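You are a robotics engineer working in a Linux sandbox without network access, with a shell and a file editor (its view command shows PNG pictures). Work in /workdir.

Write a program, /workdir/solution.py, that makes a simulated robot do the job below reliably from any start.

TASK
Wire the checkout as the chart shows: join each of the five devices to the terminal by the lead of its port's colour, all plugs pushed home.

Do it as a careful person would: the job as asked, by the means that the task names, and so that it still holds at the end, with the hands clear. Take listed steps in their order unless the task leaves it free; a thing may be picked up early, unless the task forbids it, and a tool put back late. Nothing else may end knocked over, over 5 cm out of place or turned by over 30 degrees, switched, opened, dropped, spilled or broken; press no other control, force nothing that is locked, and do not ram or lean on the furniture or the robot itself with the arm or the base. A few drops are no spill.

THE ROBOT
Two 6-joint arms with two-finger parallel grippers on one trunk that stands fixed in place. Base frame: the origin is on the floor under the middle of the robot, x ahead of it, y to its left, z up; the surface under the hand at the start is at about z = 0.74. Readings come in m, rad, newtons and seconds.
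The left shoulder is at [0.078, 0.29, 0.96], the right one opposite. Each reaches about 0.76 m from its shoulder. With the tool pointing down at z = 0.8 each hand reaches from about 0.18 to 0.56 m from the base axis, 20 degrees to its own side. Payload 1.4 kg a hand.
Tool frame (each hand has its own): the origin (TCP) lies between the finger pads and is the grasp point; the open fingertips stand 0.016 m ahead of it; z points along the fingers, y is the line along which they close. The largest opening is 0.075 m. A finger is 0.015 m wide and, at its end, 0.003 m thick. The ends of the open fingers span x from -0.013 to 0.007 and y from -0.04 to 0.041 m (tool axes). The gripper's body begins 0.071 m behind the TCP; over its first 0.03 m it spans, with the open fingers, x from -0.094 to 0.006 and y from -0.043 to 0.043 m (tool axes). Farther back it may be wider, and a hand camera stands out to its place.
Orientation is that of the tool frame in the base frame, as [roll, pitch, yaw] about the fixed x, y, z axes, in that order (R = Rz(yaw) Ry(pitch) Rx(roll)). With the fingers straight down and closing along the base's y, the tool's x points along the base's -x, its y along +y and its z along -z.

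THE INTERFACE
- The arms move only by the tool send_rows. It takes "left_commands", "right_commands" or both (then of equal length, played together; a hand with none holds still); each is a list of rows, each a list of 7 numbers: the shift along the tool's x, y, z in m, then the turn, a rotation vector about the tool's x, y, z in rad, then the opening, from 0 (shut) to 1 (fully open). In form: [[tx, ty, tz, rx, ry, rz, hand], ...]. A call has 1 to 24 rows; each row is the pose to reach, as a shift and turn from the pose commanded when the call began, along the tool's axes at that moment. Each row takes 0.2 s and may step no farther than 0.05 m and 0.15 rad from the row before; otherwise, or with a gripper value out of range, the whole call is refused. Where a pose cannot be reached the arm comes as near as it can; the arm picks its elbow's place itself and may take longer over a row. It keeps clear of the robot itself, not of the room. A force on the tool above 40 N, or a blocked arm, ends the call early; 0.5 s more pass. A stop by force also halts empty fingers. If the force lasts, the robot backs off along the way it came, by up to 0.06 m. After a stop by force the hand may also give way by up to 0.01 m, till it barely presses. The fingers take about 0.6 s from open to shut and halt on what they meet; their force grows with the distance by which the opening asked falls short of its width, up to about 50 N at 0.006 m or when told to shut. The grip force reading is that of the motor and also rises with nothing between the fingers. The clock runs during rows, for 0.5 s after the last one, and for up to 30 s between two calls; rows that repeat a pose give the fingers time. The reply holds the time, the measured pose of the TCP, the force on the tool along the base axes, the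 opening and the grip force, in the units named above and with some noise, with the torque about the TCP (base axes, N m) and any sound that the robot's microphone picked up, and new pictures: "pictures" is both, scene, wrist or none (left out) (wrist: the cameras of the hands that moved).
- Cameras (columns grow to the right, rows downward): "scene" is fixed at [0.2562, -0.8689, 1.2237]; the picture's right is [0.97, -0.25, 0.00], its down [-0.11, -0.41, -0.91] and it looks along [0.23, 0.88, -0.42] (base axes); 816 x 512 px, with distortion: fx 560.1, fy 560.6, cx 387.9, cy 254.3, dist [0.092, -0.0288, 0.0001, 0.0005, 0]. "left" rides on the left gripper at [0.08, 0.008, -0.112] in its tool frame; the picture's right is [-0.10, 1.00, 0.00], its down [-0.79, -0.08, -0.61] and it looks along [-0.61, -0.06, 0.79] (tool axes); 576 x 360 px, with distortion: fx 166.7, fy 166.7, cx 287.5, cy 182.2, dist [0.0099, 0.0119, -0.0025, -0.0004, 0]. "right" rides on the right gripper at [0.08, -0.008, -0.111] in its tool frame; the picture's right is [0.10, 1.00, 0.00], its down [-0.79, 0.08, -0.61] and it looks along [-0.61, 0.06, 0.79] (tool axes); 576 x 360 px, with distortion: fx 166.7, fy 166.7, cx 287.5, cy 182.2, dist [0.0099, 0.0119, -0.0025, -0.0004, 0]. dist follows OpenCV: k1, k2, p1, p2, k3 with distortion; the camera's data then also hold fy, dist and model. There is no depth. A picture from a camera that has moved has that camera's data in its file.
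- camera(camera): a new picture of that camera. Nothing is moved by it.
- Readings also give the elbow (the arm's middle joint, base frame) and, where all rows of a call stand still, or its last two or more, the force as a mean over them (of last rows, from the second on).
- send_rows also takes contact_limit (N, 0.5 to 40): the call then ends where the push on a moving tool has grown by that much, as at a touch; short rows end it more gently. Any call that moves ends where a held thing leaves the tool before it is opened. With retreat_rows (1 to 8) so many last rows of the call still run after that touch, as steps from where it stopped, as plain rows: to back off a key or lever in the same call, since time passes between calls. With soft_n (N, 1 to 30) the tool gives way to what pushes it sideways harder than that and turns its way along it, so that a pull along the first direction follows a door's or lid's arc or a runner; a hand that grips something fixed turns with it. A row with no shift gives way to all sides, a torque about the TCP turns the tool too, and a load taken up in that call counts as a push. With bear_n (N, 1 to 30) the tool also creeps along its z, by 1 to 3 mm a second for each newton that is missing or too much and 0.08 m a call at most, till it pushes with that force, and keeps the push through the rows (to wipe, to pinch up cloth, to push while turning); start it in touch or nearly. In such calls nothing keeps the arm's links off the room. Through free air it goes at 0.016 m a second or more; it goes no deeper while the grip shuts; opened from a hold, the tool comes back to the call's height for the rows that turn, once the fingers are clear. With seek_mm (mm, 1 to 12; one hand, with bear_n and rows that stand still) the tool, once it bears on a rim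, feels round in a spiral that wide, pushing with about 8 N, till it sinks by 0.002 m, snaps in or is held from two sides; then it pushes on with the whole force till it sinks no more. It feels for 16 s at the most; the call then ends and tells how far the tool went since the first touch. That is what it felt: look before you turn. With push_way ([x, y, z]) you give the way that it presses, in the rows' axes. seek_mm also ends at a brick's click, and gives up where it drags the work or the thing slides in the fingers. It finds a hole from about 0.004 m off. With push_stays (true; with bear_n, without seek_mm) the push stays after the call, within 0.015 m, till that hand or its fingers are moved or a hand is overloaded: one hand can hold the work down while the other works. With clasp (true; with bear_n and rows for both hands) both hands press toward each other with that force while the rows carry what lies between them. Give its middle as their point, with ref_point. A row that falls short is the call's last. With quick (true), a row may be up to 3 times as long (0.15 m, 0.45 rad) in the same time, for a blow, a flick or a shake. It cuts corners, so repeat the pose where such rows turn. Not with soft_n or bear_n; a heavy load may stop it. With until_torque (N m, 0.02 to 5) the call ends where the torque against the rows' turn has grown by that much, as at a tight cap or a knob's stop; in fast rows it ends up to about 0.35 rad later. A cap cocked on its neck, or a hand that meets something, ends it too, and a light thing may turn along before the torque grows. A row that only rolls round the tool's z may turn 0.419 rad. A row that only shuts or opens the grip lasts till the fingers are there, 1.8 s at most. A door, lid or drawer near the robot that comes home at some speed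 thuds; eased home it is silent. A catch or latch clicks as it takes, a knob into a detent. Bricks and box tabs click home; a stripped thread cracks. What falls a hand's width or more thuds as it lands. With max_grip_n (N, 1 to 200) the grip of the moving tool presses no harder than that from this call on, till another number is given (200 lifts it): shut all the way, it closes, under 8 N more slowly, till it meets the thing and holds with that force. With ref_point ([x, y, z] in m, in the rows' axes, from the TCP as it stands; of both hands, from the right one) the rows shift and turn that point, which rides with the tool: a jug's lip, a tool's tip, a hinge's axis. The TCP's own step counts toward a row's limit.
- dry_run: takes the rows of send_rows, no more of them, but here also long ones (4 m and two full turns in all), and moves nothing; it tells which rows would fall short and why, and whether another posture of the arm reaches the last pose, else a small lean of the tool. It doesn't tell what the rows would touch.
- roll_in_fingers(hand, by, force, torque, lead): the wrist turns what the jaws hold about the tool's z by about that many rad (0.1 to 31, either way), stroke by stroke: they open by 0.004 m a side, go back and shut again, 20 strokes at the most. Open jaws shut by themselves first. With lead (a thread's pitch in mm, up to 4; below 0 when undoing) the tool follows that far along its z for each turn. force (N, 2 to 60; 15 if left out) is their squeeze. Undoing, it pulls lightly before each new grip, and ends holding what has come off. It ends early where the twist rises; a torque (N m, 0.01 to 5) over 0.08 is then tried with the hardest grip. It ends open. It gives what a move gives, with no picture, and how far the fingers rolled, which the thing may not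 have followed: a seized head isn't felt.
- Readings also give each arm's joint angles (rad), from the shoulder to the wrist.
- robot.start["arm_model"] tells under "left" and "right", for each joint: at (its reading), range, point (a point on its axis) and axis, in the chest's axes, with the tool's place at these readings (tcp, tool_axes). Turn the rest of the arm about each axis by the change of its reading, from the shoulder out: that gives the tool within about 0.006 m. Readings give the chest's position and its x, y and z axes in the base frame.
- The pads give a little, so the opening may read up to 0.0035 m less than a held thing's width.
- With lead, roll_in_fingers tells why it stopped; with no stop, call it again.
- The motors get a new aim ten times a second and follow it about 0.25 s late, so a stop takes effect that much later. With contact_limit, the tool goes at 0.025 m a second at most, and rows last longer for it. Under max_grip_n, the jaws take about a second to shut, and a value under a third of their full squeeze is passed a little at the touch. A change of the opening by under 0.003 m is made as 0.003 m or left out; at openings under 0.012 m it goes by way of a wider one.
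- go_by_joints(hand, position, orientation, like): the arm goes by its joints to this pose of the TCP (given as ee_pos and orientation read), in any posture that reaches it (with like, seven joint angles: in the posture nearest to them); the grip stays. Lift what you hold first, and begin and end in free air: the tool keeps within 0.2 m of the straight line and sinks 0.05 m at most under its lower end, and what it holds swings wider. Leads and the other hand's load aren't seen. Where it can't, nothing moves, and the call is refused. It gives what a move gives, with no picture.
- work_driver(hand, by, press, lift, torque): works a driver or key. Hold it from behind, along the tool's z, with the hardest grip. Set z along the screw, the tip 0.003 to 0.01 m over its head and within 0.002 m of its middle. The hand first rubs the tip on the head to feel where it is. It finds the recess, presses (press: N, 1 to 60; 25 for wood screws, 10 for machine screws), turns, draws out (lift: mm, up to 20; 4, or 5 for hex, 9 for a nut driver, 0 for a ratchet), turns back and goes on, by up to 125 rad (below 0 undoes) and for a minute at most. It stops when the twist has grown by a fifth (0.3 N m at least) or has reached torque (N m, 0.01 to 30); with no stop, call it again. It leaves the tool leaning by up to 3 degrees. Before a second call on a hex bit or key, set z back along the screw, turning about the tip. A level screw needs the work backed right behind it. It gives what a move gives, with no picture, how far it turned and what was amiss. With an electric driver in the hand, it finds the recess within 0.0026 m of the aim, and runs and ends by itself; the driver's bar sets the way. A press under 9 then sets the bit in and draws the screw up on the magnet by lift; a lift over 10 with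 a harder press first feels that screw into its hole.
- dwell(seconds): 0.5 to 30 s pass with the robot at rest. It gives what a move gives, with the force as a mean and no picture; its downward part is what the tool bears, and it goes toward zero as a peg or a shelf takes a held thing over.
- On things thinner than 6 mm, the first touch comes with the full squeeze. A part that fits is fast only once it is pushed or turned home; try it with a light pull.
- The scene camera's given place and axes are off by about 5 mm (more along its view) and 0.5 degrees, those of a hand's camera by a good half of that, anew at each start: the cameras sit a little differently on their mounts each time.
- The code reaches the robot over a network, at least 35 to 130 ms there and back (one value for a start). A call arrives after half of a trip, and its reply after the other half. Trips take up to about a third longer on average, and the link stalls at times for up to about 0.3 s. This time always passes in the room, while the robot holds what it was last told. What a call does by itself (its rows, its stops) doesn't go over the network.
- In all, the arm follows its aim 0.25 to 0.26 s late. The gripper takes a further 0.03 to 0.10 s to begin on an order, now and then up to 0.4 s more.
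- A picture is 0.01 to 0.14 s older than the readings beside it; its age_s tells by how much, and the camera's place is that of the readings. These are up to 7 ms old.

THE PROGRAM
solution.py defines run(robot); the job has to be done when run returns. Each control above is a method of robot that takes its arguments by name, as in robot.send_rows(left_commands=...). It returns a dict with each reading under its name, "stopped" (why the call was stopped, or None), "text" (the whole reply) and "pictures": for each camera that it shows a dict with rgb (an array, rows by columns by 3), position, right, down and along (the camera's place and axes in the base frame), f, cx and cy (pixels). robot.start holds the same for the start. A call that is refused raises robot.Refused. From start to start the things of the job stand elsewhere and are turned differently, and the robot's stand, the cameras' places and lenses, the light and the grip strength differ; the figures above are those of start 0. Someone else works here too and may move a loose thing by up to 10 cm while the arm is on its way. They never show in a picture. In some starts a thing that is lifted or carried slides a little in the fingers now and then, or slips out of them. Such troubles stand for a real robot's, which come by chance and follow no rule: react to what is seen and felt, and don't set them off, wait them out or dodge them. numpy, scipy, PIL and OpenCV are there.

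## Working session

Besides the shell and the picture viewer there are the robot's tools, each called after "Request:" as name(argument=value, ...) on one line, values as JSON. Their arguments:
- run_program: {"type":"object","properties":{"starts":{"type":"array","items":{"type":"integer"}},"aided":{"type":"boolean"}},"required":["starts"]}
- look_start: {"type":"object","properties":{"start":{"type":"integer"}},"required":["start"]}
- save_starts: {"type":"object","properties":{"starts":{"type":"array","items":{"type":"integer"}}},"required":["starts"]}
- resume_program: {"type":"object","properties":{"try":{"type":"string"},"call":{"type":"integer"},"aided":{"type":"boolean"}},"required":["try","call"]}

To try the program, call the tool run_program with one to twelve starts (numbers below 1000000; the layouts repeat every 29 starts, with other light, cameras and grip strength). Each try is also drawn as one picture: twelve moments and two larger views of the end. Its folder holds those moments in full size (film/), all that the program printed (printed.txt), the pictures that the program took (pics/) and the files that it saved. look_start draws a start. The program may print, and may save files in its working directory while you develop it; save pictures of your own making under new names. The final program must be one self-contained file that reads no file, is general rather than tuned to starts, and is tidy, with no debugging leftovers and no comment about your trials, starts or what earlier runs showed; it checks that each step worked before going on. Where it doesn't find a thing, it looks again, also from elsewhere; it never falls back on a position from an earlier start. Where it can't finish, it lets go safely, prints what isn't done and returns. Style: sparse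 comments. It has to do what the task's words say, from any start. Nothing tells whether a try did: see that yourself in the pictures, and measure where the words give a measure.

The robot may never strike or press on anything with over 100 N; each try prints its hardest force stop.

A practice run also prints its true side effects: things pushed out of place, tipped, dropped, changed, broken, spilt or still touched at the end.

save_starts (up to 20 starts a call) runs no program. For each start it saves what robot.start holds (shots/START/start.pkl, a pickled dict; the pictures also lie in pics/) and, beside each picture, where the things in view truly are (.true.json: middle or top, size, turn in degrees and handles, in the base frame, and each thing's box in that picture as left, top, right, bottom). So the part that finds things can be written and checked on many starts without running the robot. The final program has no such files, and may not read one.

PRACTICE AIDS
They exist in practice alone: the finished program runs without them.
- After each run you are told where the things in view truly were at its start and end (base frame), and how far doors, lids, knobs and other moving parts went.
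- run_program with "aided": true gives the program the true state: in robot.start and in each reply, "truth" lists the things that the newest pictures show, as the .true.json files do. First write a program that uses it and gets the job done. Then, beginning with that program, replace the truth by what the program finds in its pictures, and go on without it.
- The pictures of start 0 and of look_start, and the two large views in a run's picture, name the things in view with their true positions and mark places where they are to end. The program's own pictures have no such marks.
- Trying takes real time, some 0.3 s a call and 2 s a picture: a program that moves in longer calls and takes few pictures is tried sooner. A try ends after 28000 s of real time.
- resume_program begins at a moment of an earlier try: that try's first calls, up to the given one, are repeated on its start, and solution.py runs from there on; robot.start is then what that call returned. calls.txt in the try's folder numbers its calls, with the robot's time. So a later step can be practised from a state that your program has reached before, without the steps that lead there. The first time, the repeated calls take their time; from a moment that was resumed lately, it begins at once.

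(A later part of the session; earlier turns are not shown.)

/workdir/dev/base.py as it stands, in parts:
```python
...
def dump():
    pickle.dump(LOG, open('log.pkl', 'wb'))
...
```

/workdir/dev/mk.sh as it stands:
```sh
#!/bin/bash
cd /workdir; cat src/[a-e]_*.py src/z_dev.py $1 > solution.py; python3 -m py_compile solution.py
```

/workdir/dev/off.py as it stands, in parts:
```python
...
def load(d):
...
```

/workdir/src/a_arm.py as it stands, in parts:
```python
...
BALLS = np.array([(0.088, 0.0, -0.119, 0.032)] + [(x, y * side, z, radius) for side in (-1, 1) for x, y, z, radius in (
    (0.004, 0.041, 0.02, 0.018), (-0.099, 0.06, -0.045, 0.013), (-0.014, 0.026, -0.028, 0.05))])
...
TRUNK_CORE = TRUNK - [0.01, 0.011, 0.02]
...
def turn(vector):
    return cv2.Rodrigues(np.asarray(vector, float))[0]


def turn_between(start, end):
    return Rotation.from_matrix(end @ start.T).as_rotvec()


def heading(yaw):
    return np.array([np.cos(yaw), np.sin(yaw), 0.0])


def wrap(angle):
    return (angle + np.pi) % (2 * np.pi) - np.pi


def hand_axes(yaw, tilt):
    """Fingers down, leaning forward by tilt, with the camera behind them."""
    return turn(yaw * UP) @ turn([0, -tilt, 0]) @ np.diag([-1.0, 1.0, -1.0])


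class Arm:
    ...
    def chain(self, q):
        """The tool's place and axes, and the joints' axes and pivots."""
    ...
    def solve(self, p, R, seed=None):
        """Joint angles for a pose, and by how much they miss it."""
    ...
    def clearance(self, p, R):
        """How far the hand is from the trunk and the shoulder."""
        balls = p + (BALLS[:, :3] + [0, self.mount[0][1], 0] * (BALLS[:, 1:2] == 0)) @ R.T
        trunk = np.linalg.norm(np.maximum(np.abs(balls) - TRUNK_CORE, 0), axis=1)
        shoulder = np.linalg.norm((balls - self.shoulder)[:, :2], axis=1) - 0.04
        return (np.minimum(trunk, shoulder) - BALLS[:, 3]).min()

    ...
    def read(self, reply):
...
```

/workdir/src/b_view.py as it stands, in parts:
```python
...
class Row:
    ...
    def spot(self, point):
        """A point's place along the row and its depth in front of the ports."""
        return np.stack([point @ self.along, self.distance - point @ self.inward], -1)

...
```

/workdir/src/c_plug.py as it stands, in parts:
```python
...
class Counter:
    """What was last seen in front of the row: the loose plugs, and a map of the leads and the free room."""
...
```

```bash
cd /workdir; cat src/b_view.py
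```

```text
def tint(rgb, colour):
    """How strongly white-balanced pixels show a colour; about 0 on the table and on dark things."""
    r, g, b = rgb[..., 0], rgb[..., 1], rgb[..., 2]
    if colour == "red":
        return np.minimum(r - 1.1 * g, r - 2.4 * g + 1.3 * b)
    if colour == "green":
        return g - 1.12 * np.maximum(1.1 * r, b)
    if colour == "blue":
        return b - 1.1 * np.maximum(r, g)
    if colour == "yellow":
        return np.minimum(np.minimum(r, g) - 1.3 * b, 4 * (g - 0.63 * r))
    return np.minimum(3 * (r - 0.83 * g), 3 * np.minimum(g, b) - 2 * r)


def colour_of(patch):
    rgb = patch.mean((0, 1))
    strength = [tint(rgb, colour) / (rgb.max() + 10) for colour in COLOURS[:4]]
    return COLOURS[int(np.argmax(strength))] if max(strength) > 0.12 else "white"


def peak(score):
    """Row, column and value of a map's inner maximum, to a fraction of a cell."""
    i, j = np.unravel_index(score.argmax(), score.shape)
    if not (0 < i < score.shape[0] - 1 and 0 < j < score.shape[1] - 1):
        return 0, 0, 0
    di, dj = (0.5 * (a - c) / (a - 2 * b + c - 1e-12) for a, b, c in (score[i - 1:i + 2, j], score[i, j - 1:j + 2]))
    return i + di, j + dj, score[i, j]


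class View:
    """A wrist picture, with the arm's state at that time and the landmarks measured in it."""

    def __init__(self, arm, picture):
        self.arm, self.q, self.terms, self.opening = arm, arm.q, arm.terms, arm.opening
        self.focal = np.array([picture["f"], picture.get("fy", picture["f"])])
        self.centre = np.array([picture["cx"], picture["cy"]])
        self.dist = np.array(picture.get("dist", np.zeros(5)), float)
        self.rgb = np.asarray(picture["rgb"], np.float32)
        self.slack = np.zeros(6)
        self.marks = []
        self.place()

    def place(self):
        angles = self.q + self.terms @ self.arm.errors[:18] + self.slack
        self.tcp, self.tool, self.axes, self.pivots = self.arm.chain(angles)
        self.eye, self.R = self.arm.camera(angles)

    def project(self, points):
        x = (points - self.eye) @ self.R
        a, b = (np.clip(x[..., i] / np.maximum(x[..., 2], 1e-3), -4, 4) for i in (0, 1))
        k1, k2, p1, p2, k3 = self.dist
        r2 = a * a + b * b
        near = np.minimum(r2, 4.5)
        gain = 1 + near * (k1 + near * (k2 + near * k3))
        return self.centre + self.focal * np.stack([a * gain + 2 * p1 * a * b + p2 * (r2 + 2 * a * a),
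                                                    b * gain + p1 * (r2 + 2 * b * b) + 2 * p2 * a * b], -1)

    def rays(self, pixels):
        flat = ((np.reshape(pixels, (-1, 1, 2)) - self.centre) / self.focal).astype(float)
        flat = cv2.undistortPoints(flat, np.eye(3), self.dist)[:, 0]
        return np.c_[flat, np.ones(len(flat))] @ self.R.T

    def on_level(self, pixels, z):
        rays = self.rays(pixels)
        return self.eye + rays * ((z - self.eye[2]) / np.minimum(rays[:, 2:], -1e-3))

    def sees(self, points):
        """Whether points are in the picture and clear of the gripper and the trunk."""
        pixels = self.project(points)
        inside = np.all((pixels > 2) & (pixels < np.array(self.rgb.shape[1::-1]) - 3), -1)
        across, below = np.moveaxis(pixels - self.project(self.tcp + 0.016 * self.tool[:, 2]), -1, 0)
        across = across + 0.1 * self.arm.side * below
        hidden = (below > -8) & (np.abs(across) < 8 + 600 * self.opening + np.minimum(0.75 * below, 75))
        share = np.clip((TRUNK[2] - points[..., 2:]) / np.maximum(self.eye[2] - points[..., 2:], 1e-3), 0, 1)
        behind = np.all(np.abs(points + share * (self.eye - points))[..., :2] < TRUNK[:2], -1)
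        return inside & ~hidden & ~behind

    def sample(self, points, image=None):
        pixels = self.project(points).astype(np.float32)
        return cv2.remap(self.rgb if image is None else image, pixels[..., 0], pixels[..., 1],
                         cv2.INTER_LINEAR, borderMode=cv2.BORDER_REPLICATE)

    def balance(self, counter):
        """Give the counter, seen at these points, its usual colour, also where it is burnt out."""
        colours = self.sample(counter)[self.sees(counter)]
        colours = colours[colours.max(1) < 248]
        if len(colours) > 60:
            hues = colours / (colours.sum(1, keepdims=True) + 1)
            likeness = (np.abs(hues[:, None] - hues[::5]).max(2) < 0.012) & (hues[::5, 1] > hues[::5, 0])
            colours = colours[likeness[:, likeness.sum(0).argmax()]]
        if len(colours) > 60:
            self.arm.cast = np.median(colours, 0)
        self.rgb[ndimage.grey_opening(self.rgb[..., 1], 41) > 248] = self.arm.cast
        self.rgb *= (COUNTER_RGB / self.arm.cast).astype(np.float32)

    def upright(self, middle, along, width, height, cell=0.0005):
        """Points of an upright patch, given its half sizes."""
        y, z = (np.arange(-round(half / cell), round(half / cell) + 1) * cell for half in (width, height))
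        return middle + y[None, :, None] * along + z[:, None, None] * UP

    def grain(self, point, along):
        """The size of a pixel on an upright face at a point, sideways and upward."""
        here, *others = self.project(point + 0.001 * np.array([0 * UP, along, UP]))
        return 0.001 * np.linalg.norm(np.linalg.pinv((others - here).T), axis=1)

    def patches(self):
        """Coloured patches of a plate's size with a dull middle, as (colour, pixel, point at the ports' height)."""
        found = []
        for colour in COLOURS[:4]:
            strength = tint(self.rgb, colour)
            mask = ndimage.gaussian_filter(strength / (self.rgb.max(2) + 15), 0.7) > 0.11
            for outline in cv2.findContours(mask.astype(np.uint8), cv2.RETR_EXTERNAL, cv2.CHAIN_APPROX_NONE)[0]:
                m = cv2.moments(outline)
                if m["m00"] < 20 or m["m00"] < 0.82 * cv2.contourArea(cv2.convexHull(outline)):
                    continue
                pixel = np.array([m["m10"], m["m01"]]) / m["m00"]
                point = self.on_level(pixel, PORT_Z)[0]
                area = 4 * np.prod(PLATE / self.grain(point, self.tool[:, 1]))
                x, y, w, h = cv2.boundingRect(outline)
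                middle = cv2.getRectSubPix(strength, (1, 1), tuple(pixel))[0, 0]
                dull = middle < 0.8 * np.percentile(strength[y:y + h, x:x + w], 90)
                if dull and 0.25 < m["m00"] / area < 1.8 and np.linalg.norm(point - self.eye) < 0.7:
                    found.append((colour, pixel, point))
        return found

    def plate(self, middle, along, colour, reach):
        """Fit a blurred plate with its hole near a point. Gives its middle and the share of the patch explained."""
        points = self.upright(middle, along, 0.017 + reach, 0.014 + reach)
        patch = self.sample(points)
        if colour != "white":
            patch = patch - 0.8 * patch.mean(2, keepdims=True)
        y, z = np.meshgrid(np.arange(-34, 35) * 0.0005, np.arange(-28, 29) * 0.0005)
        blur = 1.27 * self.grain(middle, along)

        def box(half):
            return np.prod([special.erf((x + h) / s) - special.erf((x - h) / s)
                            for x, h, s in zip((y, z), half, blur)], 0) / 4

        basis, mix = np.linalg.qr(np.stack([np.ones_like(y), box(PLATE), box(HOLE[colour])], -1).reshape(-1, 3))
        basis = basis.T.reshape(3, *y.shape).astype(np.float32)
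        parts = np.array([[cv2.matchTemplate(channel, shape, cv2.TM_CCORR) for channel in cv2.split(patch)]
                          for shape in basis])
        total = cv2.matchTemplate((patch ** 2).sum(2), np.ones(y.shape, np.float32), cv2.TM_CCORR)
        i, j, score = peak((parts[1:] ** 2).sum((0, 1)) / (total - (parts[0] ** 2).sum(0) + 1e4))
        _, plate, hole = np.linalg.solve(mix, parts[:, :, int(i + 0.5), int(j + 0.5)])
        if plate @ hole > 0 or colour == "white" and plate.sum() < 0:
            score = 0
        return middle + (j * 0.0005 - reach) * along + (i * 0.0005 - reach) * UP, score

    def label(self, middle, along, reach=0.0):
        return self.sample(self.upright(middle, along, 0.016 + reach, 0.008 + reach)).mean(2)


class Port:
    def __init__(self, colour):
        self.colour = colour
        self.label, self.label_grain = None, np.inf
        self.seen, self.pushes, self.filled = 0, 0, False


class Row:
    """The ports. Their line and places are fitted together with the errors of both arms."""

    def __init__(self, arms):
        self.arms, self.ports, self.views = arms, [], []
        self.yaw, self.distance, self.places = 0.0, 0.5, np.zeros(0)
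        self.complete = False

    @property
    def inward(self):
        return heading(self.yaw)

    @property
    def along(self):
        return heading(self.yaw + np.pi / 2)

    def point(self, place, depth, z):
        return place * self.along + (self.distance - depth) * self.inward + z * UP

    def spot(self, point):
        """A point's place along the row and its depth in front of the ports."""
        return np.stack([point @ self.along, self.distance - point @ self.inward], -1)

    def covers(self, points):
        """Whether points lie behind the line of the ports, where the devices stand."""
        place, depth = np.moveaxis(self.spot(points), -1, 0)
        return (depth < 0.001) & (place > self.places.min() - 0.07) & (place < self.places.max() + 0.08)

    def place(self, port):
        return self.places[self.ports.index(port)]

    def middle(self, port):
        return self.point(self.place(port), 0, PORT_Z)

    def of_colour(self, colour):
        return sorted((port for port in self.ports if port.colour == colour), key=self.place)

    def free(self, colour):
        return [port for port in self.of_colour(colour) if not port.filled]

    def seat(self, port):
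        """The plug as it sits in a port when it is home."""
        return Plug(port.colour, self.middle(port) - BODY[0] * self.inward, turn(self.yaw * UP))

    def on_plate(self, view, pixels, colour):
        """Whether pixels look at a plate of that colour, or nearly."""
        rays = view.rays(pixels)
        hits = view.eye + rays * self.spot(view.eye)[1] / np.maximum(rays @ self.inward, 1e-3)[:, None]
        aside = np.min([np.abs(hits @ self.along - self.place(port)) for port in self.of_colour(colour)], 0)
        return (aside < PLATE[0] + 0.002) & (np.abs(hits[:, 2] - PORT_Z) < PLATE[1] + 0.003)

    def begin(self, view):
        """Start the row from the longest line of coloured patches in a view."""
        patches = view.patches()
        points = np.array([patch[2] for patch in patches])
        lines = [np.abs((points - a) @ np.cross(b - a, UP)) < 0.005 * np.linalg.norm(b - a)
                 for a in points for b in points if np.linalg.norm(b - a) > 0.06]
        best = np.flatnonzero(max(lines, key=np.sum, default=[]))
        if len(best) < 4:
            return False
        normal = np.linalg.svd(points[best, :2] - points[best, :2].mean(0))[2][1]
        self.yaw = np.arctan2(*(normal * np.sign(normal @ (points[best[0]] - view.eye)[:2]))[::-1])
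        self.distance = np.mean(points[best] @ self.inward)
        self.ports, self.places = [Port(patches[i][0]) for i in best], points[best] @ self.along
        self.views, view.marks = [view], [(port, 0.0, patches[i][1], 1.0) for port, i in zip(self.ports, best)]
        return True

    def discover(self, view):
        """Add the plates on the row's line that are not known yet."""
        for place in view.eye @ self.along + np.arange(-0.3, 0.3, 0.01):
            point = self.point(place, 0, PORT_Z)
            patch = view.upright(0 * UP, self.along, 0.008, 0.008, 0.004)
            if (np.any(np.abs(self.places - place) < 0.026) or not view.sees(point + 1.8 * patch).all()
                    or view.grain(point, self.along).max() > 0.0028):
                continue
            colour = colour_of(view.sample(point + patch))
            middle, score = view.plate(point, self.along, colour, 0.007)
            if (score > GOOD_PLATE[colour == "white"] and abs(middle[2] - PORT_Z) < 0.004
                    and colour == colour_of(view.sample(middle + patch))):
                self.ports.append(Port(colour))
                self.places = np.r_[self.places, middle @ self.along]
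                view.marks.append((self.ports[-1], 0.0, view.project(middle), 0.5))

    def prune(self):
        """Keep the two best attested ports of each colour."""
        keep = [port for colour in COLOURS for port in sorted(self.of_colour(colour), key=lambda p: -p.seen)[:2]
                if port.seen > 1]
        self.places, self.ports = np.array([self.place(port) for port in keep]), keep
        for view in self.views:
            view.marks = [mark for mark in view.marks if mark[0] in keep and mark[3] < 1]
        self.complete = len(keep) == 2 * len(COLOURS)

    def match_roughly(self, view):
        """Pair patches with ports by the shift in the picture on which most of them agree."""
        pairs = [(port, pixel, pixel - view.project(self.middle(port)))
                 for colour, pixel, _ in view.patches() for port in self.of_colour(colour)]
        pairs = [pair for pair in pairs if np.linalg.norm(pair[2]) < 50]
        groups = [[other for other in pairs if np.linalg.norm(other[2] - pair[2])
                   < 3 + 0.2 * np.linalg.norm(other[1] - pair[1])] for pair in pairs]
        best = max(groups, key=lambda g: len({p[0] for p in g}) - 0.02 * np.linalg.norm(g[0][2]), default=[])
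        view.marks = [(port, 0.0, pixel, 1.0) for port, pixel, _ in best] if len(best) >= 3 else []

    def measure(self, view, reach):
        """Measure the free plates and the labels above all plates."""
        marks = []
        corners = np.array([y * self.along + z * UP for y in (-0.016, 0.016) for z in (-0.009, 0.009)])
        for port in self.ports:
            middle = self.middle(port)
            grain = view.grain(middle, self.along).max()
            if grain > 0.0036:
                continue
            above, clear = middle + LABEL * UP, view.sees(middle + LABEL * UP + corners).all()
            if port.label is not None and clear and grain < 0.0028:
                z, y, score = peak(cv2.matchTemplate(view.label(above, self.along, reach), port.label,
                                                     cv2.TM_CCOEFF_NORMED))
                if score > 0.72:
                    found = above + (y * 0.0005 - reach) * self.along + (z * 0.0005 - reach) * UP
                    marks.append((port, LABEL, view.project(found), 0.3))
            if not port.filled and view.sees(middle + corners).all():
                found, score = view.plate(middle, self.along, port.colour, reach)
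                if score > GOOD_PLATE[port.colour == "white"]:
                    port.seen += 1
                    marks.append((port, 0.0, view.project(found), 0.25 if score > 0.9 else 0.4))
                    if clear and grain < 0.9 * port.label_grain and np.linalg.norm(found - middle) < 0.001:
                        port.label, port.label_grain = view.label(found + LABEL * UP, self.along), grain
        view.marks = marks + [old for old in view.marks if old[3] >= 1 and all(old[0] is not new[0] for new in marks)]

    def register(self, view, rough=False):
        """Take a view into the fit. Tells whether it showed enough landmarks."""
        for old in self.views if self.complete else ():
            old.rgb = None
        self.views.append(view)
        if rough:
            self.match_roughly(view)
            self.adjust(8)
        for reach in (0.007, 0.003):
            self.measure(view, reach)
            if len(view.marks) < 3 and reach > 0.005:
                self.measure(view, 2 * reach)
            self.adjust(3 if rough else 1)
        view.arm.slack = view.slack
        view.balance(self.point(view.eye @ self.along + np.linspace(-0.25, 0.25, 40)[:, None, None],
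                                np.linspace(0.01, 0.2, 20)[:, None], TABLE))
        return len({mark[0] for mark in view.marks}) >= 3

    def adjust(self, rounds=2):
        """Robust Gauss-Newton steps; each view has some slack of its own in the joints."""
        for _ in range(rounds):
            values = np.r_[self.arms[0].errors, self.arms[1].errors, self.yaw, self.distance, self.places]
            prior = np.r_[ARM_SPREAD, ARM_SPREAD, np.ones(len(values) - 48)] ** -2
            H = np.diag(prior)
            g = prior * np.r_[np.tile(ARM_MEAN, 2) - values[:48], np.zeros(len(values) - 48)]
            slacks = []
            for view in self.views:
                if not view.marks:
                    continue
                J, S, miss = self.linearise(view, len(values))
                own = SLACK ** -2
                inverse = np.linalg.inv(S.T @ S + np.diag(own))
                free, coupled = inverse @ (S.T @ miss - own * view.slack), inverse @ S.T @ J
                H += J.T @ (J - S @ coupled)
                g += J.T @ (miss - S @ free)
                slacks.append((view, free, coupled))
            step = np.linalg.solve(H, g)
            values += step
            self.arms[0].errors, self.arms[1].errors = values[:24], values[24:48]
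            self.yaw, self.distance, self.places = values[48], values[49], values[50:]
            for view, free, coupled in slacks:
                view.slack = view.slack + free - coupled @ step
            for view in self.views:
                view.place()

    def linearise(self, view, size):
        """A view's weighted misses and their slopes by the shared values and by its slack."""
        ports, height, pixels, spread = map(np.array, zip(*view.marks))
        index = np.array([self.ports.index(port) for port in ports])
        points = self.point(self.places[index, None], 0, PORT_Z + height[:, None])
        at = view.project(points)
        slope = (view.project(points[:, None] + 1e-5 * np.eye(3)) - at[:, None]).transpose(0, 2, 1) / 1e-5
        weight = 1 / np.hypot(spread, 0.4 * np.linalg.norm(pixels - at, axis=1))
        moves = np.zeros((len(index), size, 3))
        joints = -np.cross(view.axes, points[:, None] - view.pivots)
        first = 24 * self.arms.index(view.arm)
        moves[:, first:first + 18] = view.terms.T @ joints
        moves[:, first + 18:first + 21] = -np.cross(view.R.T, (points - view.eye)[:, None])
        moves[:, first + 21:first + 24] = -view.R.T
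        moves[:, 48], moves[:, 49] = np.cross(UP, points), self.inward
        moves[np.arange(len(index)), 50 + index] = self.along
        slope = slope * weight[:, None, None]
        return ((slope @ moves.transpose(0, 2, 1)).reshape(-1, size),
                (slope @ joints.transpose(0, 2, 1)).reshape(-1, 6), ((pixels - at) * weight[:, None]).ravel())
```

```bash
cd /workdir; ls runs | tail -8; ls runs/038_start24 runs/038_start24/film | head -50; cat runs/038_start24/notes.txt | tail -25 | cut -c1-200; cat dev/u8.py; cat dev/ev.sh; python3 - <<'E'
import pickle
D=pickle.load(open('/workdir/runs/038_start24/log.pkl','rb'))
print(D['log'][24]['text'][:900])
print(D['log'][0]['arm_model']['left'])
E
```

```text
035_start26
035_start27
035_start28
036_start24
037_start24
037_start7
038_start24
038_start7
runs/038_start24:
calls.txt
film
film.png
log.pkl
notes.txt
pics
printed.txt
solution.py

runs/038_start24/film:
00_0s.png
01_7s.png
02_7s.png
03_13s.png
04_19s.png
05_19s.png
06_27s.png
07_27s.png
08_33s.png
09_39s.png
10_39s.png
11_39s.png
  File "solution.py", line 1742, in run
    try: main(job)
         ~~~~^^^^^
  File "solution.py", line 1746, in main
    job.work()
    ~~~~~~~~^^
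  File "solution.py", line 1640, in work
    self.survey()
    ~~~~~~~~~~~^^
  File "solution.py", line 1048, in survey
    self.travel(arm, *pose, height=0.82)
    ~~~~~~~~~~~^^^^^^^^^^^^^^^^^^^^^^^^^
  File "solution.py", line 969, in travel
    arm.glide(np.r_[p[:2], max(height, p[2])] if p[2] < height - 0.01 else p, R)
    ~~~~~~~~~^^^^^^^^^^^^^^^^^^^^^^^^^^^^^^^^^^^^^^^^^^^^^^^^^^^^^^^^^^^^^^^^^^^
  File "solution.py", line 269, in glide
    self.move(p, R, by=[self.dodge(*pose) for pose in way] * any(self.clearance(*pose) < 0.012 for pose in way))
    ~~~~~~~~~^^^^^^^^^^^^^^^^^^^^^^^^^^^^^^^^^^^^^^^^^^^^^^^^^^^^^^^^^^^^^^^^^^^^^^^^^^^^^^^^^^^^^^^^^^^^^^^^^^^
  File "solution.py", line 248, in move
    self.play_out(commands)
    ~~~~~~~~~~~~~^^^^^^^^^^
  File "solution.py", line 308, in play_out
    raise Trouble(f"the {self.name} arm was stopped: {self.stop}")
<run_path>.Trouble: the left arm was stopped: a pose was out of reach

exec(open('dev/off.py').read())
job,row=jobof(sys.argv[1]); arm=job.arms[0]
L={r['call']:r for r in row.log[1:]}
for c in map(int,sys.argv[2:]):
    r=L[c]; arm.read(L[c-1]); p0,R0=arm.chain(arm.q)[:2]; arm.read(r); p,R=arm.chain(arm.q)[:2]
    rows=np.array(r['args']['left_commands']); w=rows[-1]; pt,Rt=p0+R0@w[:3],R0@turn(w[3:6])
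    f=lambda p,R:'%s z%.3f tilt %.2f yaw %.2f clear %.0f'%(row.spot(p),p[2],np.arcsin(np.linalg.norm(R[:2,2])),wrap(np.arctan2(-R[0,1],R[1,1])-row.yaw),1000*arm.clearance(p,R))
    print(c,len(rows),'from',f(p0,R0),'\n    at',f(p,R),arm.q.round(2),'\n    to~',f(pt,Rt),arm.solve(pt,Rt,arm.q)[0].round(2), r['text'].partition('can: ')[2][:150].split('\n')[0])
#!/bin/bash
# events of a run: ev.sh run [from] [to]
f=runs/$1/notes.txt; [ -f $f ] || f=runs/$1/printed.txt
grep -E "====|  end|TROUBLE|slid|pop|STOPPED" $f | grep -v "^ " | awk -v a=${2:-0} -v b=${3:-99999} '$1>=a && $1<=b' | sed -E 's/array//; s/stopped in row//; s/the commanded pos.*//; s/ t [0-9.]+$//; s/ +/ /g; s/([0-9]{2}|[[ (-][1-9])\.[0-9]?([] ,])/\1\2/g; s/\[ /[/g; s/==== //' | cut -c1-110
t: 39.2
left_ee_pos: [0.1823, 0.4767, 0.8389]
left_orientation: [-3.14, 0.508, -2.258]
left_force: [-1.7, -0.1, 0.1]
left_wrist_torque: [0.01, -0.06, -0.05]
left_opening: 0.0
left_gripper_force: 37.6
left_joint angles: [-0.986, -0.372, 0.0, 2.751, 0.258, 1.518, -0.091]
left_elbow: [0.0181, 0.2371, 1.2061]
left hand out of reach, approached as far as the arm can: row 11 (row 11: the arm would meet the robot's body; short by 0.019 m and 0.035 rad)
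right_ee_pos: [0.3223, -0.3457, 0.9719]
right_orientation: [-3.131, 0.323, 3.107]
right_force: [0.1, 0.5, -1.6]
right_wrist_torque: [-0.05, -0.03, -0.13]
right_opening: 0.0
right_gripper_force: 37.1
right_joint angles: [-0.173, -0.155, 0.0, 1.993, 0.981, 1.538, -0.129]
right_elbow: [0.04, -0.2959, 1.2209]
left joints allow a turn about the tool's z of: [2.094, -2.094]
chest position: [0.0002, 0.0001, 0.9599]
chest axes: [[1.0, 0.0, 0.0], [0.0, 1.
{'at': [-0.17767, -0.09687, 0.0, 1.8579, 1.38056, 1.57725, -0.18954], 'range': [[-2.58309, 3.01942], [-1.53589, 2.05949], [0.0, 0.0], [0.03491, 3.05433], [-1.53589, 1.53589], [0.03491, 3.10669], [-2.05949, 2.05949]], 'point': [[0.06, 0.3, -0.0409], [0.0797, 0.3035, 0.0], [0.0797, 0.3035, 0.0], [0.0546, 0.299, 0.2628], [0.3025, 0.3435, 0.2754], [0.3414, 0.3505, 0.2014], [0.3025, 0.3438, 0.1661]], 'axis': [[0.0, 0.0, -1.0], [-0.1768, 0.9843, 0.0], [0.0, 0.0, 0.0], [-0.1768, 0.9843, 0.0], [-0.1768, 0.9843, 0.0], [0.9843, 0.1768, 0.0], [0.0011, -0.0063, 1.0]], 'slides': [False, False, False, False, False, False, False], 'tcp': [0.2583, 0.3451, 0.0351], 'tool_axes': [[-0.9999, 0.0118, 0.0012], [0.0118, 0.9999, 0.0063], [-0.0011, 0.0063, -1.0]]}
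```

```bash
cd /workdir; cat > tmp/q.py <<'E'
exec(open('dev/off.py').read())
row=load('runs/038_start24'); arm=row.arms[0]
L={r['call']:r for r in row.log[1:]}
c=24
r=L[c]; arm.read(L[c-1]); p0,R0=arm.chain(arm.q)[:2]; q=arm.q
for w in np.array(r['args']['left_commands']):
    pt,Rt=p0+R0@w[:3],R0@turn(w[3:6]); q=arm.solve(pt,Rt,q)[0]
    print(pt,row.spot(pt),'tilt %.2f yaw %.2f clear %.0f'%(np.arcsin(np.linalg.norm(Rt[:2,2])),wrap(np.arctan2(-Rt[0,1],Rt[1,1])-row.yaw),1000*arm.clearance(pt,Rt)),q.round(2))
arm.read(r); p,R=arm.chain(arm.q)[:2]; print(p,row.spot(p),arm.clearance(p,R), arm.errors[:6])
balls = p + (BALLS[:, :3] + [0, arm.mount[0][1], 0] * (BALLS[:, 1:2] == 0)) @ R.T
print(balls, np.linalg.norm(np.maximum(np.abs(balls) - TRUNK_CORE, 0), axis=1)-BALLS[:,3], np.linalg.norm((balls - arm.shoulder)[:, :2], axis=1) - 0.04-BALLS[:,3], arm.shoulder)
print(arm.chain(arm.q)[3])
E
python3 tmp/q.py; ls runs/*/dry.pkl; ls dev
```

```text
[0.2973 0.3231 0.8209] [0.0111 0.0927] tilt 0.58 yaw -0.21 clear 10 [ 0.05 -0.18  2.73  0.11  1.92  0.55]
[0.283  0.3487 0.8269] [0.0392 0.0843] tilt 0.57 yaw -0.16 clear 11 [-0.08 -0.26  2.75  0.16  1.87  0.48]
[0.2632 0.3752 0.8299] [0.0718 0.079 ] tilt 0.55 yaw -0.10 clear 13 [-0.25 -0.34  2.79  0.19  1.81  0.38]
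[0.2528 0.3892 0.8314] [0.089  0.0762] tilt 0.55 yaw -0.08 clear 13 [-0.34 -0.37  2.79  0.21  1.77  0.33]
[0.2425 0.4032 0.8329] [0.1062 0.0732] tilt 0.54 yaw -0.05 clear 7 [-0.44 -0.4   2.8   0.22  1.73  0.27]
[0.2354 0.4211 0.8374] [0.1238 0.0654] tilt 0.53 yaw -0.02 clear 7 [-0.55 -0.39  2.78  0.24  1.69  0.19]
[0.2283 0.4391 0.8418] [0.1414 0.0574] tilt 0.52 yaw 0.00 clear 11 [-0.66 -0.38  2.75  0.26  1.64  0.13]
[0.2141 0.4531 0.8418] [0.1613 0.0572] tilt 0.52 yaw 0.03 clear 9 [-0.77 -0.38  2.74  0.26  1.6   0.06]
[0.1999 0.4671 0.8418] [0.1812 0.057 ] tilt 0.51 yaw 0.06 clear 12 [-0.88 -0.37  2.74  0.27  1.56 -0.02]
[0.1817 0.4741 0.8373] [0.1992 0.0646] tilt 0.50 yaw 0.09 clear 9 [-0.98 -0.38  2.76  0.26  1.52 -0.08]
[0.1636 0.4812 0.8328] [0.2171 0.0722] tilt 0.50 yaw 0.11 clear 9 [-1.09 -0.37  2.77  0.25  1.48 -0.15]
[0.1476 0.4866 0.8283] [0.2324 0.0794] tilt 0.49 yaw 0.14 clear 5 [-1.18 -0.36  2.78  0.24  1.45 -0.21]
[0.1316 0.4921 0.8238] [0.2477 0.0865] tilt 0.49 yaw 0.17 clear 7 [-1.28 -0.33  2.79  0.22  1.42 -0.27]
[0.1049 0.5063 0.8177] [0.2767 0.0949] tilt 0.47 yaw 0.22 clear 12 [-1.43 -0.26  2.77  0.19  1.39 -0.36]
[0.1823 0.4767 0.8389] [0.2006 0.0624] 0.011252440944721186 [-0.0187 -0.0114  0.0012 -0.0284 -0.0003  0.0127]
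[[0.0906 0.3776 0.9001]
 [0.218  0.4555 0.8195]
 [0.2696 0.4886 0.9265]
 [0.2015 0.4591 0.8702]
 [0.1546 0.5075 0.8194]
 [0.1769 0.5648 0.9263]
 [0.1613 0.4922 0.8701]] [0.0281 0.0568 0.1482 0.0196 0.0676 0.1558 0.0271] [0.0113 0.1634 0.2287 0.1227 0.1699 0.2363 0.127 ] [0.0602 0.3001 0.919 ]
[[0.0602 0.3001 0.919 ]
 [0.0712 0.3168 0.9599]
 [0.0183 0.2365 1.2058]
 [0.1354 0.4141 1.0704]
 [0.1742 0.4729 1.0248]
 [0.1661 0.4573 0.9748]]
runs/025_start7/dry.pkl
runs/034_start24/dry.pkl
runs/034_start7/dry.pkl
ba0.py
ba1.py
base.py
c1.py
c2.py
c3.py
c4.py
c5.py
e1.py
e2.py
ed.py
ev.sh
f1.py
f2.py
f3.py
fin.sh
g0.py
g1.py
g2.py
g3.py
g4.py
g5.py
g6.py
g7.py
g8.py
h1.py
h2.py
i1.py
i2.py
i3.py
i4.py
i5.py
i6.py
j1.py
k1.py
l1.py
l2.py
l3.py
lay.py
m.py
mk.sh
off.py
p1.py
plot.py
r1.py
reach.py
s1.py
s2.py
s3.py
sh.py
sheet.py
t1.py
t2.py
t3.py
t4.py
t5.py
t6.py
u1.py
u10.py
u11.py
u12.py
u13.py
u14.py
u2.py
u3.py
u4.py
u5.py
u6.py
u7.py
u8.py
u9.py
v1.py
v2.py
vis0.py
w1.py
w2.py
w3.py
w4.py
x1.py
x2.py
x3.py
x4.py
x5.py
x6.py
x7.py
x8.py
x9.py
```

View /workdir/runs/038_start24/film/11_39s.png

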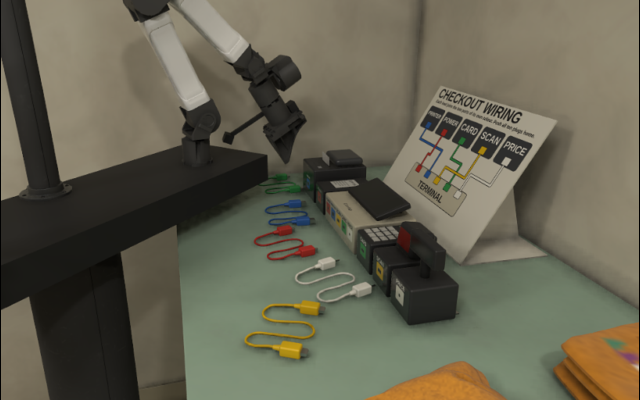

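```bash
cd /workdir; cat > dev/x10.py <<'E'
def main(job):
    arm=job.arms[0]; rb=REC.robot; out=[]
    rng=np.random.default_rng(int(arm.q[0]*1e4)%1000)
    P,R0=arm.chain(arm.command)[:2]
    while len(out)<500:
        a=rng.uniform(-0.3,1.7); r=rng.uniform(0.13,0.27); z=rng.uniform(0.75,0.92); yaw=a+rng.uniform(-0.7,0.7); tilt=rng.uniform(-0.1,0.72)
        xy=(arm.shoulder+r*heading(a))[:2]
        R=hand_axes(yaw,tilt); p=np.r_[xy,z]
        q,m=arm.solve(p,R)
        if m>1e-3 or q[2]>3.0: continue
        balls = p + (BALLS[:, :3] + [0, arm.mount[0][1], 0] * (BALLS[:, 1:2] == 0)) @ R.T
        tr=(np.linalg.norm(np.maximum(np.abs(balls) - TRUNK_CORE, 0), axis=1)-BALLS[:,3]).min()
        sh=(np.linalg.norm((balls - arm.shoulder)[:, :2], axis=1) - 0.04-BALLS[:,3]).min()
        if tr<0.006 or sh>0.05 or sh<-0.02: continue
        up=np.r_[(arm.shoulder+0.33*heading(a))[:2],0.95]
        far=p+0.07*heading(a)
        rows=[[float(x) for x in (*R0.T@(to-P),*R0.T@turn_between(R0,A),0.25)] for to,A in ((up,hand_axes(a,0.3)),(far,R),(p,R))]
        try: t=rb.dry_run(left_commands=rows); t=t['text'] if isinstance(t,dict) else str(t)
        except rb.Refused as e: t='REF '+str(e)
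        out.append((p,yaw,tilt,q,t,tr,sh,balls[0]))
    pickle.dump(out,open('dry.pkl','wb'))
E
dev/mk.sh dev/x10.py
```

```text
(no output)
```

Request:
run_program(starts=[24], aided=true)

```text
start 24: the program ran to its end; ended at 38 s after 500 calls; force stops 0; side effects: none; picture: runs/039_start24/film.png
truly, at the start (base frame, m): blue lead middle [0.251, 0.365, 0.743]; blue plug middle [0.243, 0.429, 0.748], turned -49.0 degrees; blue plug middle [0.314, 0.348, 0.748], turned -49.0 degrees; red lead middle [0.331, 0.223, 0.743]; red plug middle [0.305, 0.283, 0.748], turned -34.0 degrees; red plug middle [0.395, 0.223, 0.748], turned -34.0 degrees; green lead middle [0.122, 0.524, 0.743]; green plug middle [0.102, 0.585, 0.748], turned -39.0 degrees; green plug middle [0.186, 0.517, 0.748], turned -39.0 degrees; yellow lead middle [0.481, -0.008, 0.743]; yellow plug middle [0.499, 0.053, 0.748], turned -74.0 degrees; yellow plug middle [0.528, -0.051, 0.748], turned -74.0 degrees; white lead middle [0.483, 0.141, 0.743]; white plug middle [0.454, 0.199, 0.748], turned -29.0 degrees; white plug middle [0.549, 0.147, 0.748], turned -29.0 degrees; wiring chart middle [0.584, 0.541, 0.873], turned -46.0 degrees
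truly, at the end (base frame, m): blue lead middle [0.251, 0.365, 0.743]; blue plug middle [0.243, 0.429, 0.748], turned -49.0 degrees; blue plug middle [0.314, 0.348, 0.748], turned -49.0 degrees; red lead middle [0.331, 0.223, 0.743]; red plug middle [0.305, 0.283, 0.748], turned -34.0 degrees; red plug middle [0.395, 0.223, 0.748], turned -34.0 degrees; green lead middle [0.122, 0.524, 0.743]; green plug middle [0.102, 0.585, 0.748], turned -39.0 degrees; green plug middle [0.186, 0.517, 0.748], turned -39.0 degrees; yellow lead middle [0.481, -0.008, 0.743]; yellow plug middle [0.499, 0.053, 0.748], turned -74.0 degrees; yellow plug middle [0.528, -0.051, 0.748], turned -74.0 degrees; white lead middle [0.483, 0.141, 0.743]; white plug middle [0.454, 0.199, 0.748], turned -29.0 degrees; white plug middle [0.549, 0.147, 0.748], turned -29.0 degrees; wiring chart middle [0.584, 0.541, 0.873], turned -46.0 degrees
cpu 3.079638309 FILLED 0 {'red': 0, 'blue': 0, 'green': 0, 'yellow': 0, 'white': 0}
```

```bash
cd /workdir; cat > tmp/q.py <<'E'
exec(open('dev/off.py').read())
row=load('runs/038_start24'); arm=row.arms[0]
D=pickle.load(open('runs/039_start24/dry.pkl','rb'))
import collections,re
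print(collections.Counter(re.sub(r'[0-9.]{3,}','#',d[4])[:140] for d in D).most_common(6))
bad=np.array(["robot's body" in d[4] for d in D])
sh=np.array([d[6] for d in D]); zb=np.array([d[7][2] for d in D]); q=np.array([d[3] for d in D])
for z0 in np.arange(0.86,1.06,0.02):
    m=(zb>=z0)&(zb<z0+0.02)
    print('%.2f'%z0,m.sum(),'bad max',np.sort(sh[m&bad])[-4:]*1000,'good min',np.sort(sh[m&~bad])[:4]*1000)
E
python3 tmp/q.py
```

```text
[('every row is in reach', 418), ("left hand would fall short: row 3 (row 3: the arm would meet the robot's body; short by # m and # rad; no clear posture reaches the last pos", 82)]
0.86 4 bad max [] good min [ 3.4205 41.7594 44.3863 46.286 ]
0.88 63 bad max [24.8896 26.1854 26.825  33.3733] good min [-3.8964 -2.1505 -1.8439 -1.4518]
0.90 76 bad max [-14.186  -13.6908  -8.0723  -6.3524] good min [-11.0706  -7.7149  -5.4635  -4.2098]
0.92 89 bad max [-2.046   0.0378  0.3801  2.3733] good min [-4.8565 -1.5671  0.8693  1.508 ]
0.94 65 bad max [1.4872 2.3217 2.6107 3.8082] good min [-0.4415 -0.2473  2.3166  6.6953]
0.96 83 bad max [1.8358 2.0845 4.2468 6.7112] good min [-1.6086  1.1534  2.205   3.4274]
0.98 66 bad max [-4.981  -3.9515 -2.6474  0.3305] good min [-11.9796  -2.4209  -0.8952   0.5036]
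1.00 36 bad max [-18.1714 -16.4508] good min [-7.4607 -6.7367 -1.976  -0.7396]
1.02 16 bad max [] good min [0.5046 2.8986 4.5013 5.4321]
1.04 2 bad max [] good min [22.4714 43.2163]
1.06 0 bad max [] good min []
```

```bash
cd /workdir; cat >> tmp/q.py <<'E'
for d,b in sorted(zip(D,bad),key=lambda x:x[0][7][2]):
    if d[7][2]<0.905 and d[6]<0.04: print('BAD' if b else '   ',d[7],'r %.3f a %.2f'%(np.linalg.norm((d[7]-arm.shoulder)[:2]),np.arctan2(*(d[7]-arm.shoulder)[1::-1])),'tr %.0f'%(d[5]*1000),'tilt %.2f'%d[2], re.findall(r'short by [0-9.]+',d[4]))
E
python3 tmp/q.py | tail -n +12
```

```text
1.06 0 bad max [] good min []
    [0.1331 0.3196 0.8795] r 0.075 a 0.26 tr 8 tilt 0.07 []
    [0.1321 0.3488 0.8802] r 0.087 a 0.59 tr 8 tilt 0.58 []
    [0.1097 0.391  0.881 ] r 0.104 a 1.07 tr 9 tilt 0.15 []
    [0.1198 0.3619 0.8812] r 0.086 a 0.80 tr 9 tilt 0.09 []
    [0.016  0.3978 0.8814] r 0.107 a 2.00 tr 9 tilt 0.22 []
    [0.1365 0.3481 0.8821] r 0.090 a 0.56 tr 10 tilt 0.15 []
    [0.1172 0.3709 0.8822] r 0.091 a 0.89 tr 10 tilt 0.29 []
    [0.1659 0.3348 0.8828] r 0.111 a 0.32 tr 13 tilt 0.07 []
BAD [0.0649 0.4054 0.883 ] r 0.105 a 1.53 tr 11 tilt -0.03 ['short by 0.005']
BAD [0.0643 0.3969 0.8849] r 0.097 a 1.53 tr 13 tilt 0.68 ['short by 0.022']
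    [0.1408 0.3736 0.885 ] r 0.109 a 0.74 tr 13 tilt 0.34 []
    [0.1409 0.3099 0.8854] r 0.081 a 0.12 tr 13 tilt 0.34 []
    [0.1037 0.3745 0.8864] r 0.086 a 1.04 tr 14 tilt 0.31 []
BAD [0.1049 0.3601 0.8864] r 0.075 a 0.93 tr 14 tilt 0.62 ['short by 0.015']
    [0.1555 0.3178 0.8864] r 0.097 a 0.18 tr 15 tilt 0.13 []
    [0.1301 0.2225 0.8865] r 0.104 a -0.84 tr 15 tilt 0.21 []
    [0.1605 0.3447 0.8878] r 0.110 a 0.42 tr 13 tilt -0.07 []
    [0.15   0.3666 0.8879] r 0.112 a 0.64 tr 16 tilt 0.14 []
    [0.1316 0.3747 0.8882] r 0.103 a 0.81 tr 16 tilt 0.60 []
    [0.1329 0.3533 0.8885] r 0.090 a 0.63 tr 17 tilt 0.28 []
    [0.1319 0.3779 0.8886] r 0.106 a 0.83 tr 17 tilt 0.51 []
    [0.1288 0.3632 0.8886] r 0.093 a 0.74 tr 17 tilt 0.35 []
    [0.1169 0.2581 0.8887] r 0.071 a -0.64 tr 9 tilt -0.05 []
    [0.1174 0.3371 0.8892] r 0.068 a 0.57 tr 10 tilt 0.23 []
BAD [0.0599 0.3983 0.8893] r 0.098 a 1.57 tr 17 tilt -0.10 ['short by 0.007']
BAD [0.0643 0.3988 0.8896] r 0.099 a 1.53 tr 15 tilt 0.43 ['short by 0.01']
    [0.1408 0.3333 0.8896] r 0.087 a 0.39 tr 18 tilt 0.04 []
    [0.1394 0.3792 0.8897] r 0.112 a 0.78 tr 18 tilt 0.34 []
    [0.1025 0.3956 0.8904] r 0.104 a 1.15 tr 18 tilt 0.58 []
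    [0.1372 0.2825 0.8906] r 0.079 a -0.22 tr 19 tilt 0.25 []
    [0.1273 0.3206 0.8907] r 0.070 a 0.30 tr 12 tilt -0.10 []
    [0.1066 0.3667 0.8924] r 0.081 a 0.96 tr 20 tilt 0.32 []
    [0.0774 0.3916 0.8925] r 0.093 a 1.38 tr 20 tilt 0.27 []
BAD [0.0816 0.3605 0.8947] r 0.064 a 1.23 tr 7 tilt 0.56 ['short by 0.024']
BAD [0.0814 0.3812 0.8947] r 0.084 a 1.32 tr 23 tilt 0.24 ['short by 0.014']
    [0.1291 0.3117 0.895 ] r 0.070 a 0.17 tr 23 tilt 0.06 []
BAD [0.0472 0.3599 0.896 ] r 0.061 a 1.78 tr 7 tilt 0.66 ['short by 0.057']
BAD [0.0952 0.3529 0.8962] r 0.063 a 0.99 tr 15 tilt 0.71 ['short by 0.017']
    [0.1432 0.312  0.8962] r 0.084 a 0.14 tr 24 tilt 0.50 []
    [0.1119 0.3777 0.8964] r 0.093 a 0.98 tr 24 tilt 0.32 []
    [0.1351 0.2507 0.8965] r 0.090 a -0.58 tr 25 tilt 0.44 []
    [0.1461 0.245  0.8973] r 0.102 a -0.57 tr 25 tilt 0.63 []
    [0.1259 0.3807 0.8982] r 0.104 a 0.89 tr 26 tilt 0.46 []
    [0.1646 0.2869 0.8983] r 0.105 a -0.13 tr 28 tilt 0.70 []
    [0.1256 0.368  0.8985] r 0.094 a 0.80 tr 11 tilt 0.17 []
    [0.0549 0.4011 0.8985] r 0.101 a 1.62 tr 20 tilt 0.70 []
    [0.1216 0.2811 0.9   ] r 0.064 a -0.30 tr 28 tilt 0.44 []
    [0.1023 0.3762 0.9006] r 0.087 a 1.07 tr 12 tilt 0.42 []
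    [0.0841 0.3826 0.9007] r 0.086 a 1.29 tr 29 tilt 0.68 []
    [0.1461 0.3246 0.9009] r 0.089 a 0.28 tr 29 tilt 0.40 []
    [0.1301 0.3675 0.9016] r 0.097 a 0.77 tr 14 tilt -0.02 []
    [0.1532 0.2829 0.9035] r 0.095 a -0.18 tr 32 tilt -0.09 []
    [0.1337 0.3542 0.9035] r 0.091 a 0.63 tr 32 tilt 0.37 []
    [0.1612 0.3043 0.904 ] r 0.101 a 0.04 tr 33 tilt 0.02 []
    [0.152  0.3015 0.9042] r 0.092 a 0.02 tr 32 tilt 0.36 []
    [0.1053 0.4005 0.9045] r 0.110 a 1.15 tr 32 tilt 0.54 []
```

```bash
cd /workdir; cat >> tmp/q.py <<'E'
print('=====')
Bz=np.array([d[7] for d in D]); base=np.minimum(sh,np.array([d[5] for d in D]))
best=[]
for y in np.arange(0.32,0.39,0.005):
  for z in np.arange(0.83,0.875,0.005):
    for rad in np.arange(0.01,0.06,0.002):
      c=np.minimum(base,np.linalg.norm(Bz-[0.06,y,z],axis=1)-0.032-rad)
      m=Bz[:,2]<0.91
      best.append((np.maximum(c[m&bad],0).sum()*5+np.maximum(-c[m&~bad],0).sum(),y,z,rad))
print(np.array(sorted(best)[:5]))
E
python3 tmp/q.py | sed -n '/=====/,$p'
```

```text
=====
[[0.04   0.36   0.83   0.04  ]
 [0.0401 0.355  0.83   0.042 ]
 [0.0402 0.355  0.835  0.038 ]
 [0.041  0.36   0.835  0.036 ]
 [0.0419 0.36   0.85   0.026 ]]
```

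```bash
cd /workdir; dev/ev.sh 038_start7 | grep -v "  end" | head -90; grep -m6 plugs runs/038_start7/notes.txt | tail -1
```

```text
38 shift red [-125 49] 3 left 0.6 -> (([-68, 112 ]), 0)
63 shift yellow [-356 43] 33 left 0.6 l -> (([-356, 144 ]), 0)
100 wire white [-187 48] 10 left 0.6 -> -117.7
114 slid true 0 moved [4 0.2 2] [0. -0. 0.] tip [4 0.2 2] score 0.65 from tcp [13 0.2 -8 ] pitch -0.2
114 slid true 0 moved [6 0.4 2] [0.6 -3 0.3] tip [6 0.6 3] score 0.68 from tcp [14 0.2 -9] pitch 3.2
133 end [13 0.1 1] [-0.1 -0.6 0.6] [483 311 774] -45 90
138 wire white [-223 62] -26 left 0.6 r -> -351.1
172 end [16 0.6 0.5] [-10 -9 0.2] [648 146 774] -45 89
175 shift blue [32 59 ] -7 left 0.6 -> (([-116, 80 ]), 0)
202 shift blue [29 92] 14 left 0.6 -> (([-100, 192 ]), 0)
228 wire red [-42 80] -86 left 0.6 -> 97.0
231 wire red [-37 78] -58 left 0.6 -> 97.0
262 end [7 0. 1] [-0.5 0.1 0.1] [330 461 774] -45 90
267 wire red [-16 111] -60 left 0.6 -> 25.7
301 end [10 0.3 -0.2] [-0.5 -0.2 0.3] [380 411 774] -45 91
304 shift blue [-106 110] 73 left 0.6 f -> (([-228, 160 ]), 29)
345 shift yellow [-359 138] 13 right 0.6 -> (([-164, 128 ]), 0)
375 wire yellow [-188 131] -19 left 0.6 -> -47.6
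402 slid true -11 moved [-7 1.3 5] [0. 0. 0.] tip [-7 1.3 5] score 0.55 from tcp [4 0.3 -5] pitch -0.6
402 slid true -11 moved [-6 1.4 0.4] [1 21 2. ] tip [-7 2.3 -8] score 0.94 from tcp [9 -0.1 -8] pitch -21.6
413 TROUBLE the yellow plug sits badly in the fingers
416 wire yellow [-211 204] -48 left 0.6 -> -272.3
447 end [14 1. -1 ] [-0.2 -0. 0.2] [590 201 774] -45 90
452 wire yellow [-117 107] 27 left 0.6 -> -47.2
466 slid true 0 moved [-5 -0.1 3] [-0. -0. 0.] tip [-5 -0.1 3] score 0.78 from tcp [5 0.2 -8 ] pitch 0.1
466 slid true 0 moved [-3 -0.1 1] [-0. 3 0.1] tip [-3 -0. -0.5] score 0.80 from tcp [7 0.1 -9] pitch -3.8
485 end [10 0.1 0.5] [-1 0.2 -0.3] [430 360 774] -45 89
488 shift green [199 98 ] -27 left 0.1 -> (([-68, 96 ]), 0)
525 wire green [-68 116] 4 left 0.6 -> -192.3
563 end [10 0.9 -0.3] [-0.7 -0.1 0.5] [533 257 774] -45 91
568 wire green [-57 117] 57 left 0.23 -> -83.4
600 end [9 0.4 1] [-0.3 0.1 0. ] [456 334 775] -45 88
603 wire blue [-138 202] -21 left 0.23 -> 198.1
637 end [14 -1 2. ] [-0.3 -0. -0.1] [259 534 774] -44 90
642 shift blue [67 125] -63 left 0.0 -> (([43, 112 ]), 29)
676 shift blue [66 81] -42 left 0.1 -> (([43, 112 ]), 29)
701 ['heard: pop']
722 wire white [-351 16] 0 left 0.6 r -> -351.6
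736 end [13 0.1 -0.1] [-11 -9 0.3] [648 146 774] -45 89
741 shift blue [57 102] -29 left 0.1 -> (([11, 112 ]), 29)
752 STOPPED 2 (left hand): the force on the tool passed its limit a
755 TROUBLE the left arm was stopped: 2 (left hand): the force on the tool passed its limit at 40 N (the readi
757 shift blue [58 116] -52 left 0.1 -> (([43, 112 ]), 29)
793 shift blue [54 109] -31 left 0.1 -> (([27, 80 ]), 0)
839 wire blue [26 76] -17 left 0.6 -> -10.7
854 STOPPED 3 (left hand): the force on the tool passed its limit a
857 TROUBLE the left arm was stopped: 3 (left hand): the force on the tool passed its limit at 67 N (the readi
857 shift red [70 140] 116 left 0.1 f -> (([27, 128 ]), 29)
860 TROUBLE the red plug is not where it was seen
863 shift red [114 92] 87 left 0.3 -> (([11, 96 ]), 0)
879 TROUBLE the red plug was not gripped squarely
884 drag red left 0.0 [0.0806 0.0843] -1.63 [-0.0079 0.0796]
903 shift blue [45 100] -24 left 0.1 -> (([27, 80 ]), 0)
914 STOPPED 2 (left hand): the force on the tool passed its limit a
917 TROUBLE the left arm was stopped: 2 (left hand): the force on the tool passed its limit at 40 N (the readi
922 wire blue [59 40] -11 left 0.72 -> -10.6
937 slid true 0 moved [0.2 0.1 0.4] [0. -0. -0.] tip [0.2 0.1 0.4] score 0.60 from tcp [8 0.5 -13 ] pitch 0.0
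937 slid true 0 moved [0.5 -0. 0.2] [-0. -2 -0.1] tip [0.4 -0. 1] score 0.64 from tcp [8 0.4 -13] pitch 2.3
956 end [14 0.3 0.2] [0.5 0.4 0.7] [407 387 774] -45 90
959 shift red [121 119] 93 left 0.6 f -> (([-276, 224 ]), 0)
962 TROUBLE the red plug is not where it was seen
965 shift red [45 181] 165 left 0.0 f -> (([123, 96 ]), 57)
980 TROUBLE the red plug was not gripped squarely
984 drag red left 0.0 [0.0375 0.1501] 3.51 [0.0143 0.0787]
1000 TROUBLE the red plug cannot be moved
1002 drag red left 0.0 [0.0343 0.1486] -2.27 [0. 0.08]
1017 TROUBLE the red plug cannot be moved
1019 drag red left 0.0 [0.0345 0.1564] 3.87 [0. 0.08]
1034 wire red [25 14] 0 left 0.6 -> 25.4
1050 ['heard: pop']
1065 wire red [-69 176] -5 left 0.6 -> 25.3
1090 slid true -1 moved [-5 0.7 -0.5] [0. 0. -0.] tip [-5 0.7 -0.5] score 0.90 from tcp [7 0.8 -12] pitch -0.7
1090 slid true -1 moved [-3 0.5 -1] [0.9 0.6 -0.5] tip [-3 0.3 -1] score 0.94 from tcp [9 0.5 -13] pitch -1.3
1090 taken slid
1110 end [10 -0.2 -0. ] [0.2 0.1 0.3] [380 411 774] -45 90
1115 TROUBLE the red plug cannot be moved
1117 drag red left 0.0 [0.0636 0.1569] 3.48 [-0.0197 0.0775]
1133 shift red [42 198] 169 left 0.0 f -> (([123, 96 ]), 57)
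1148 TROUBLE the red plug was not gripped squarely
1151 TROUBLE the red plug cannot be moved
1153 drag red left 0.0 [0.0408 0.1634] 3.71 [0. 0.08]
1168 TROUBLE the red plug cannot be moved
1170 drag red left 0.0 [0.0387 0.156 ] -2.36 [0. 0.08]
1185 TROUBLE the red plug cannot be moved
36 plugs r:(-126 50 4),(-18 53 4) b:(142 46 -6),(35 60 -5) g:(204 99 -27),(301 50 -28) y:(-355 43 31) w:(-187 48 10),(-291 34 8)
```

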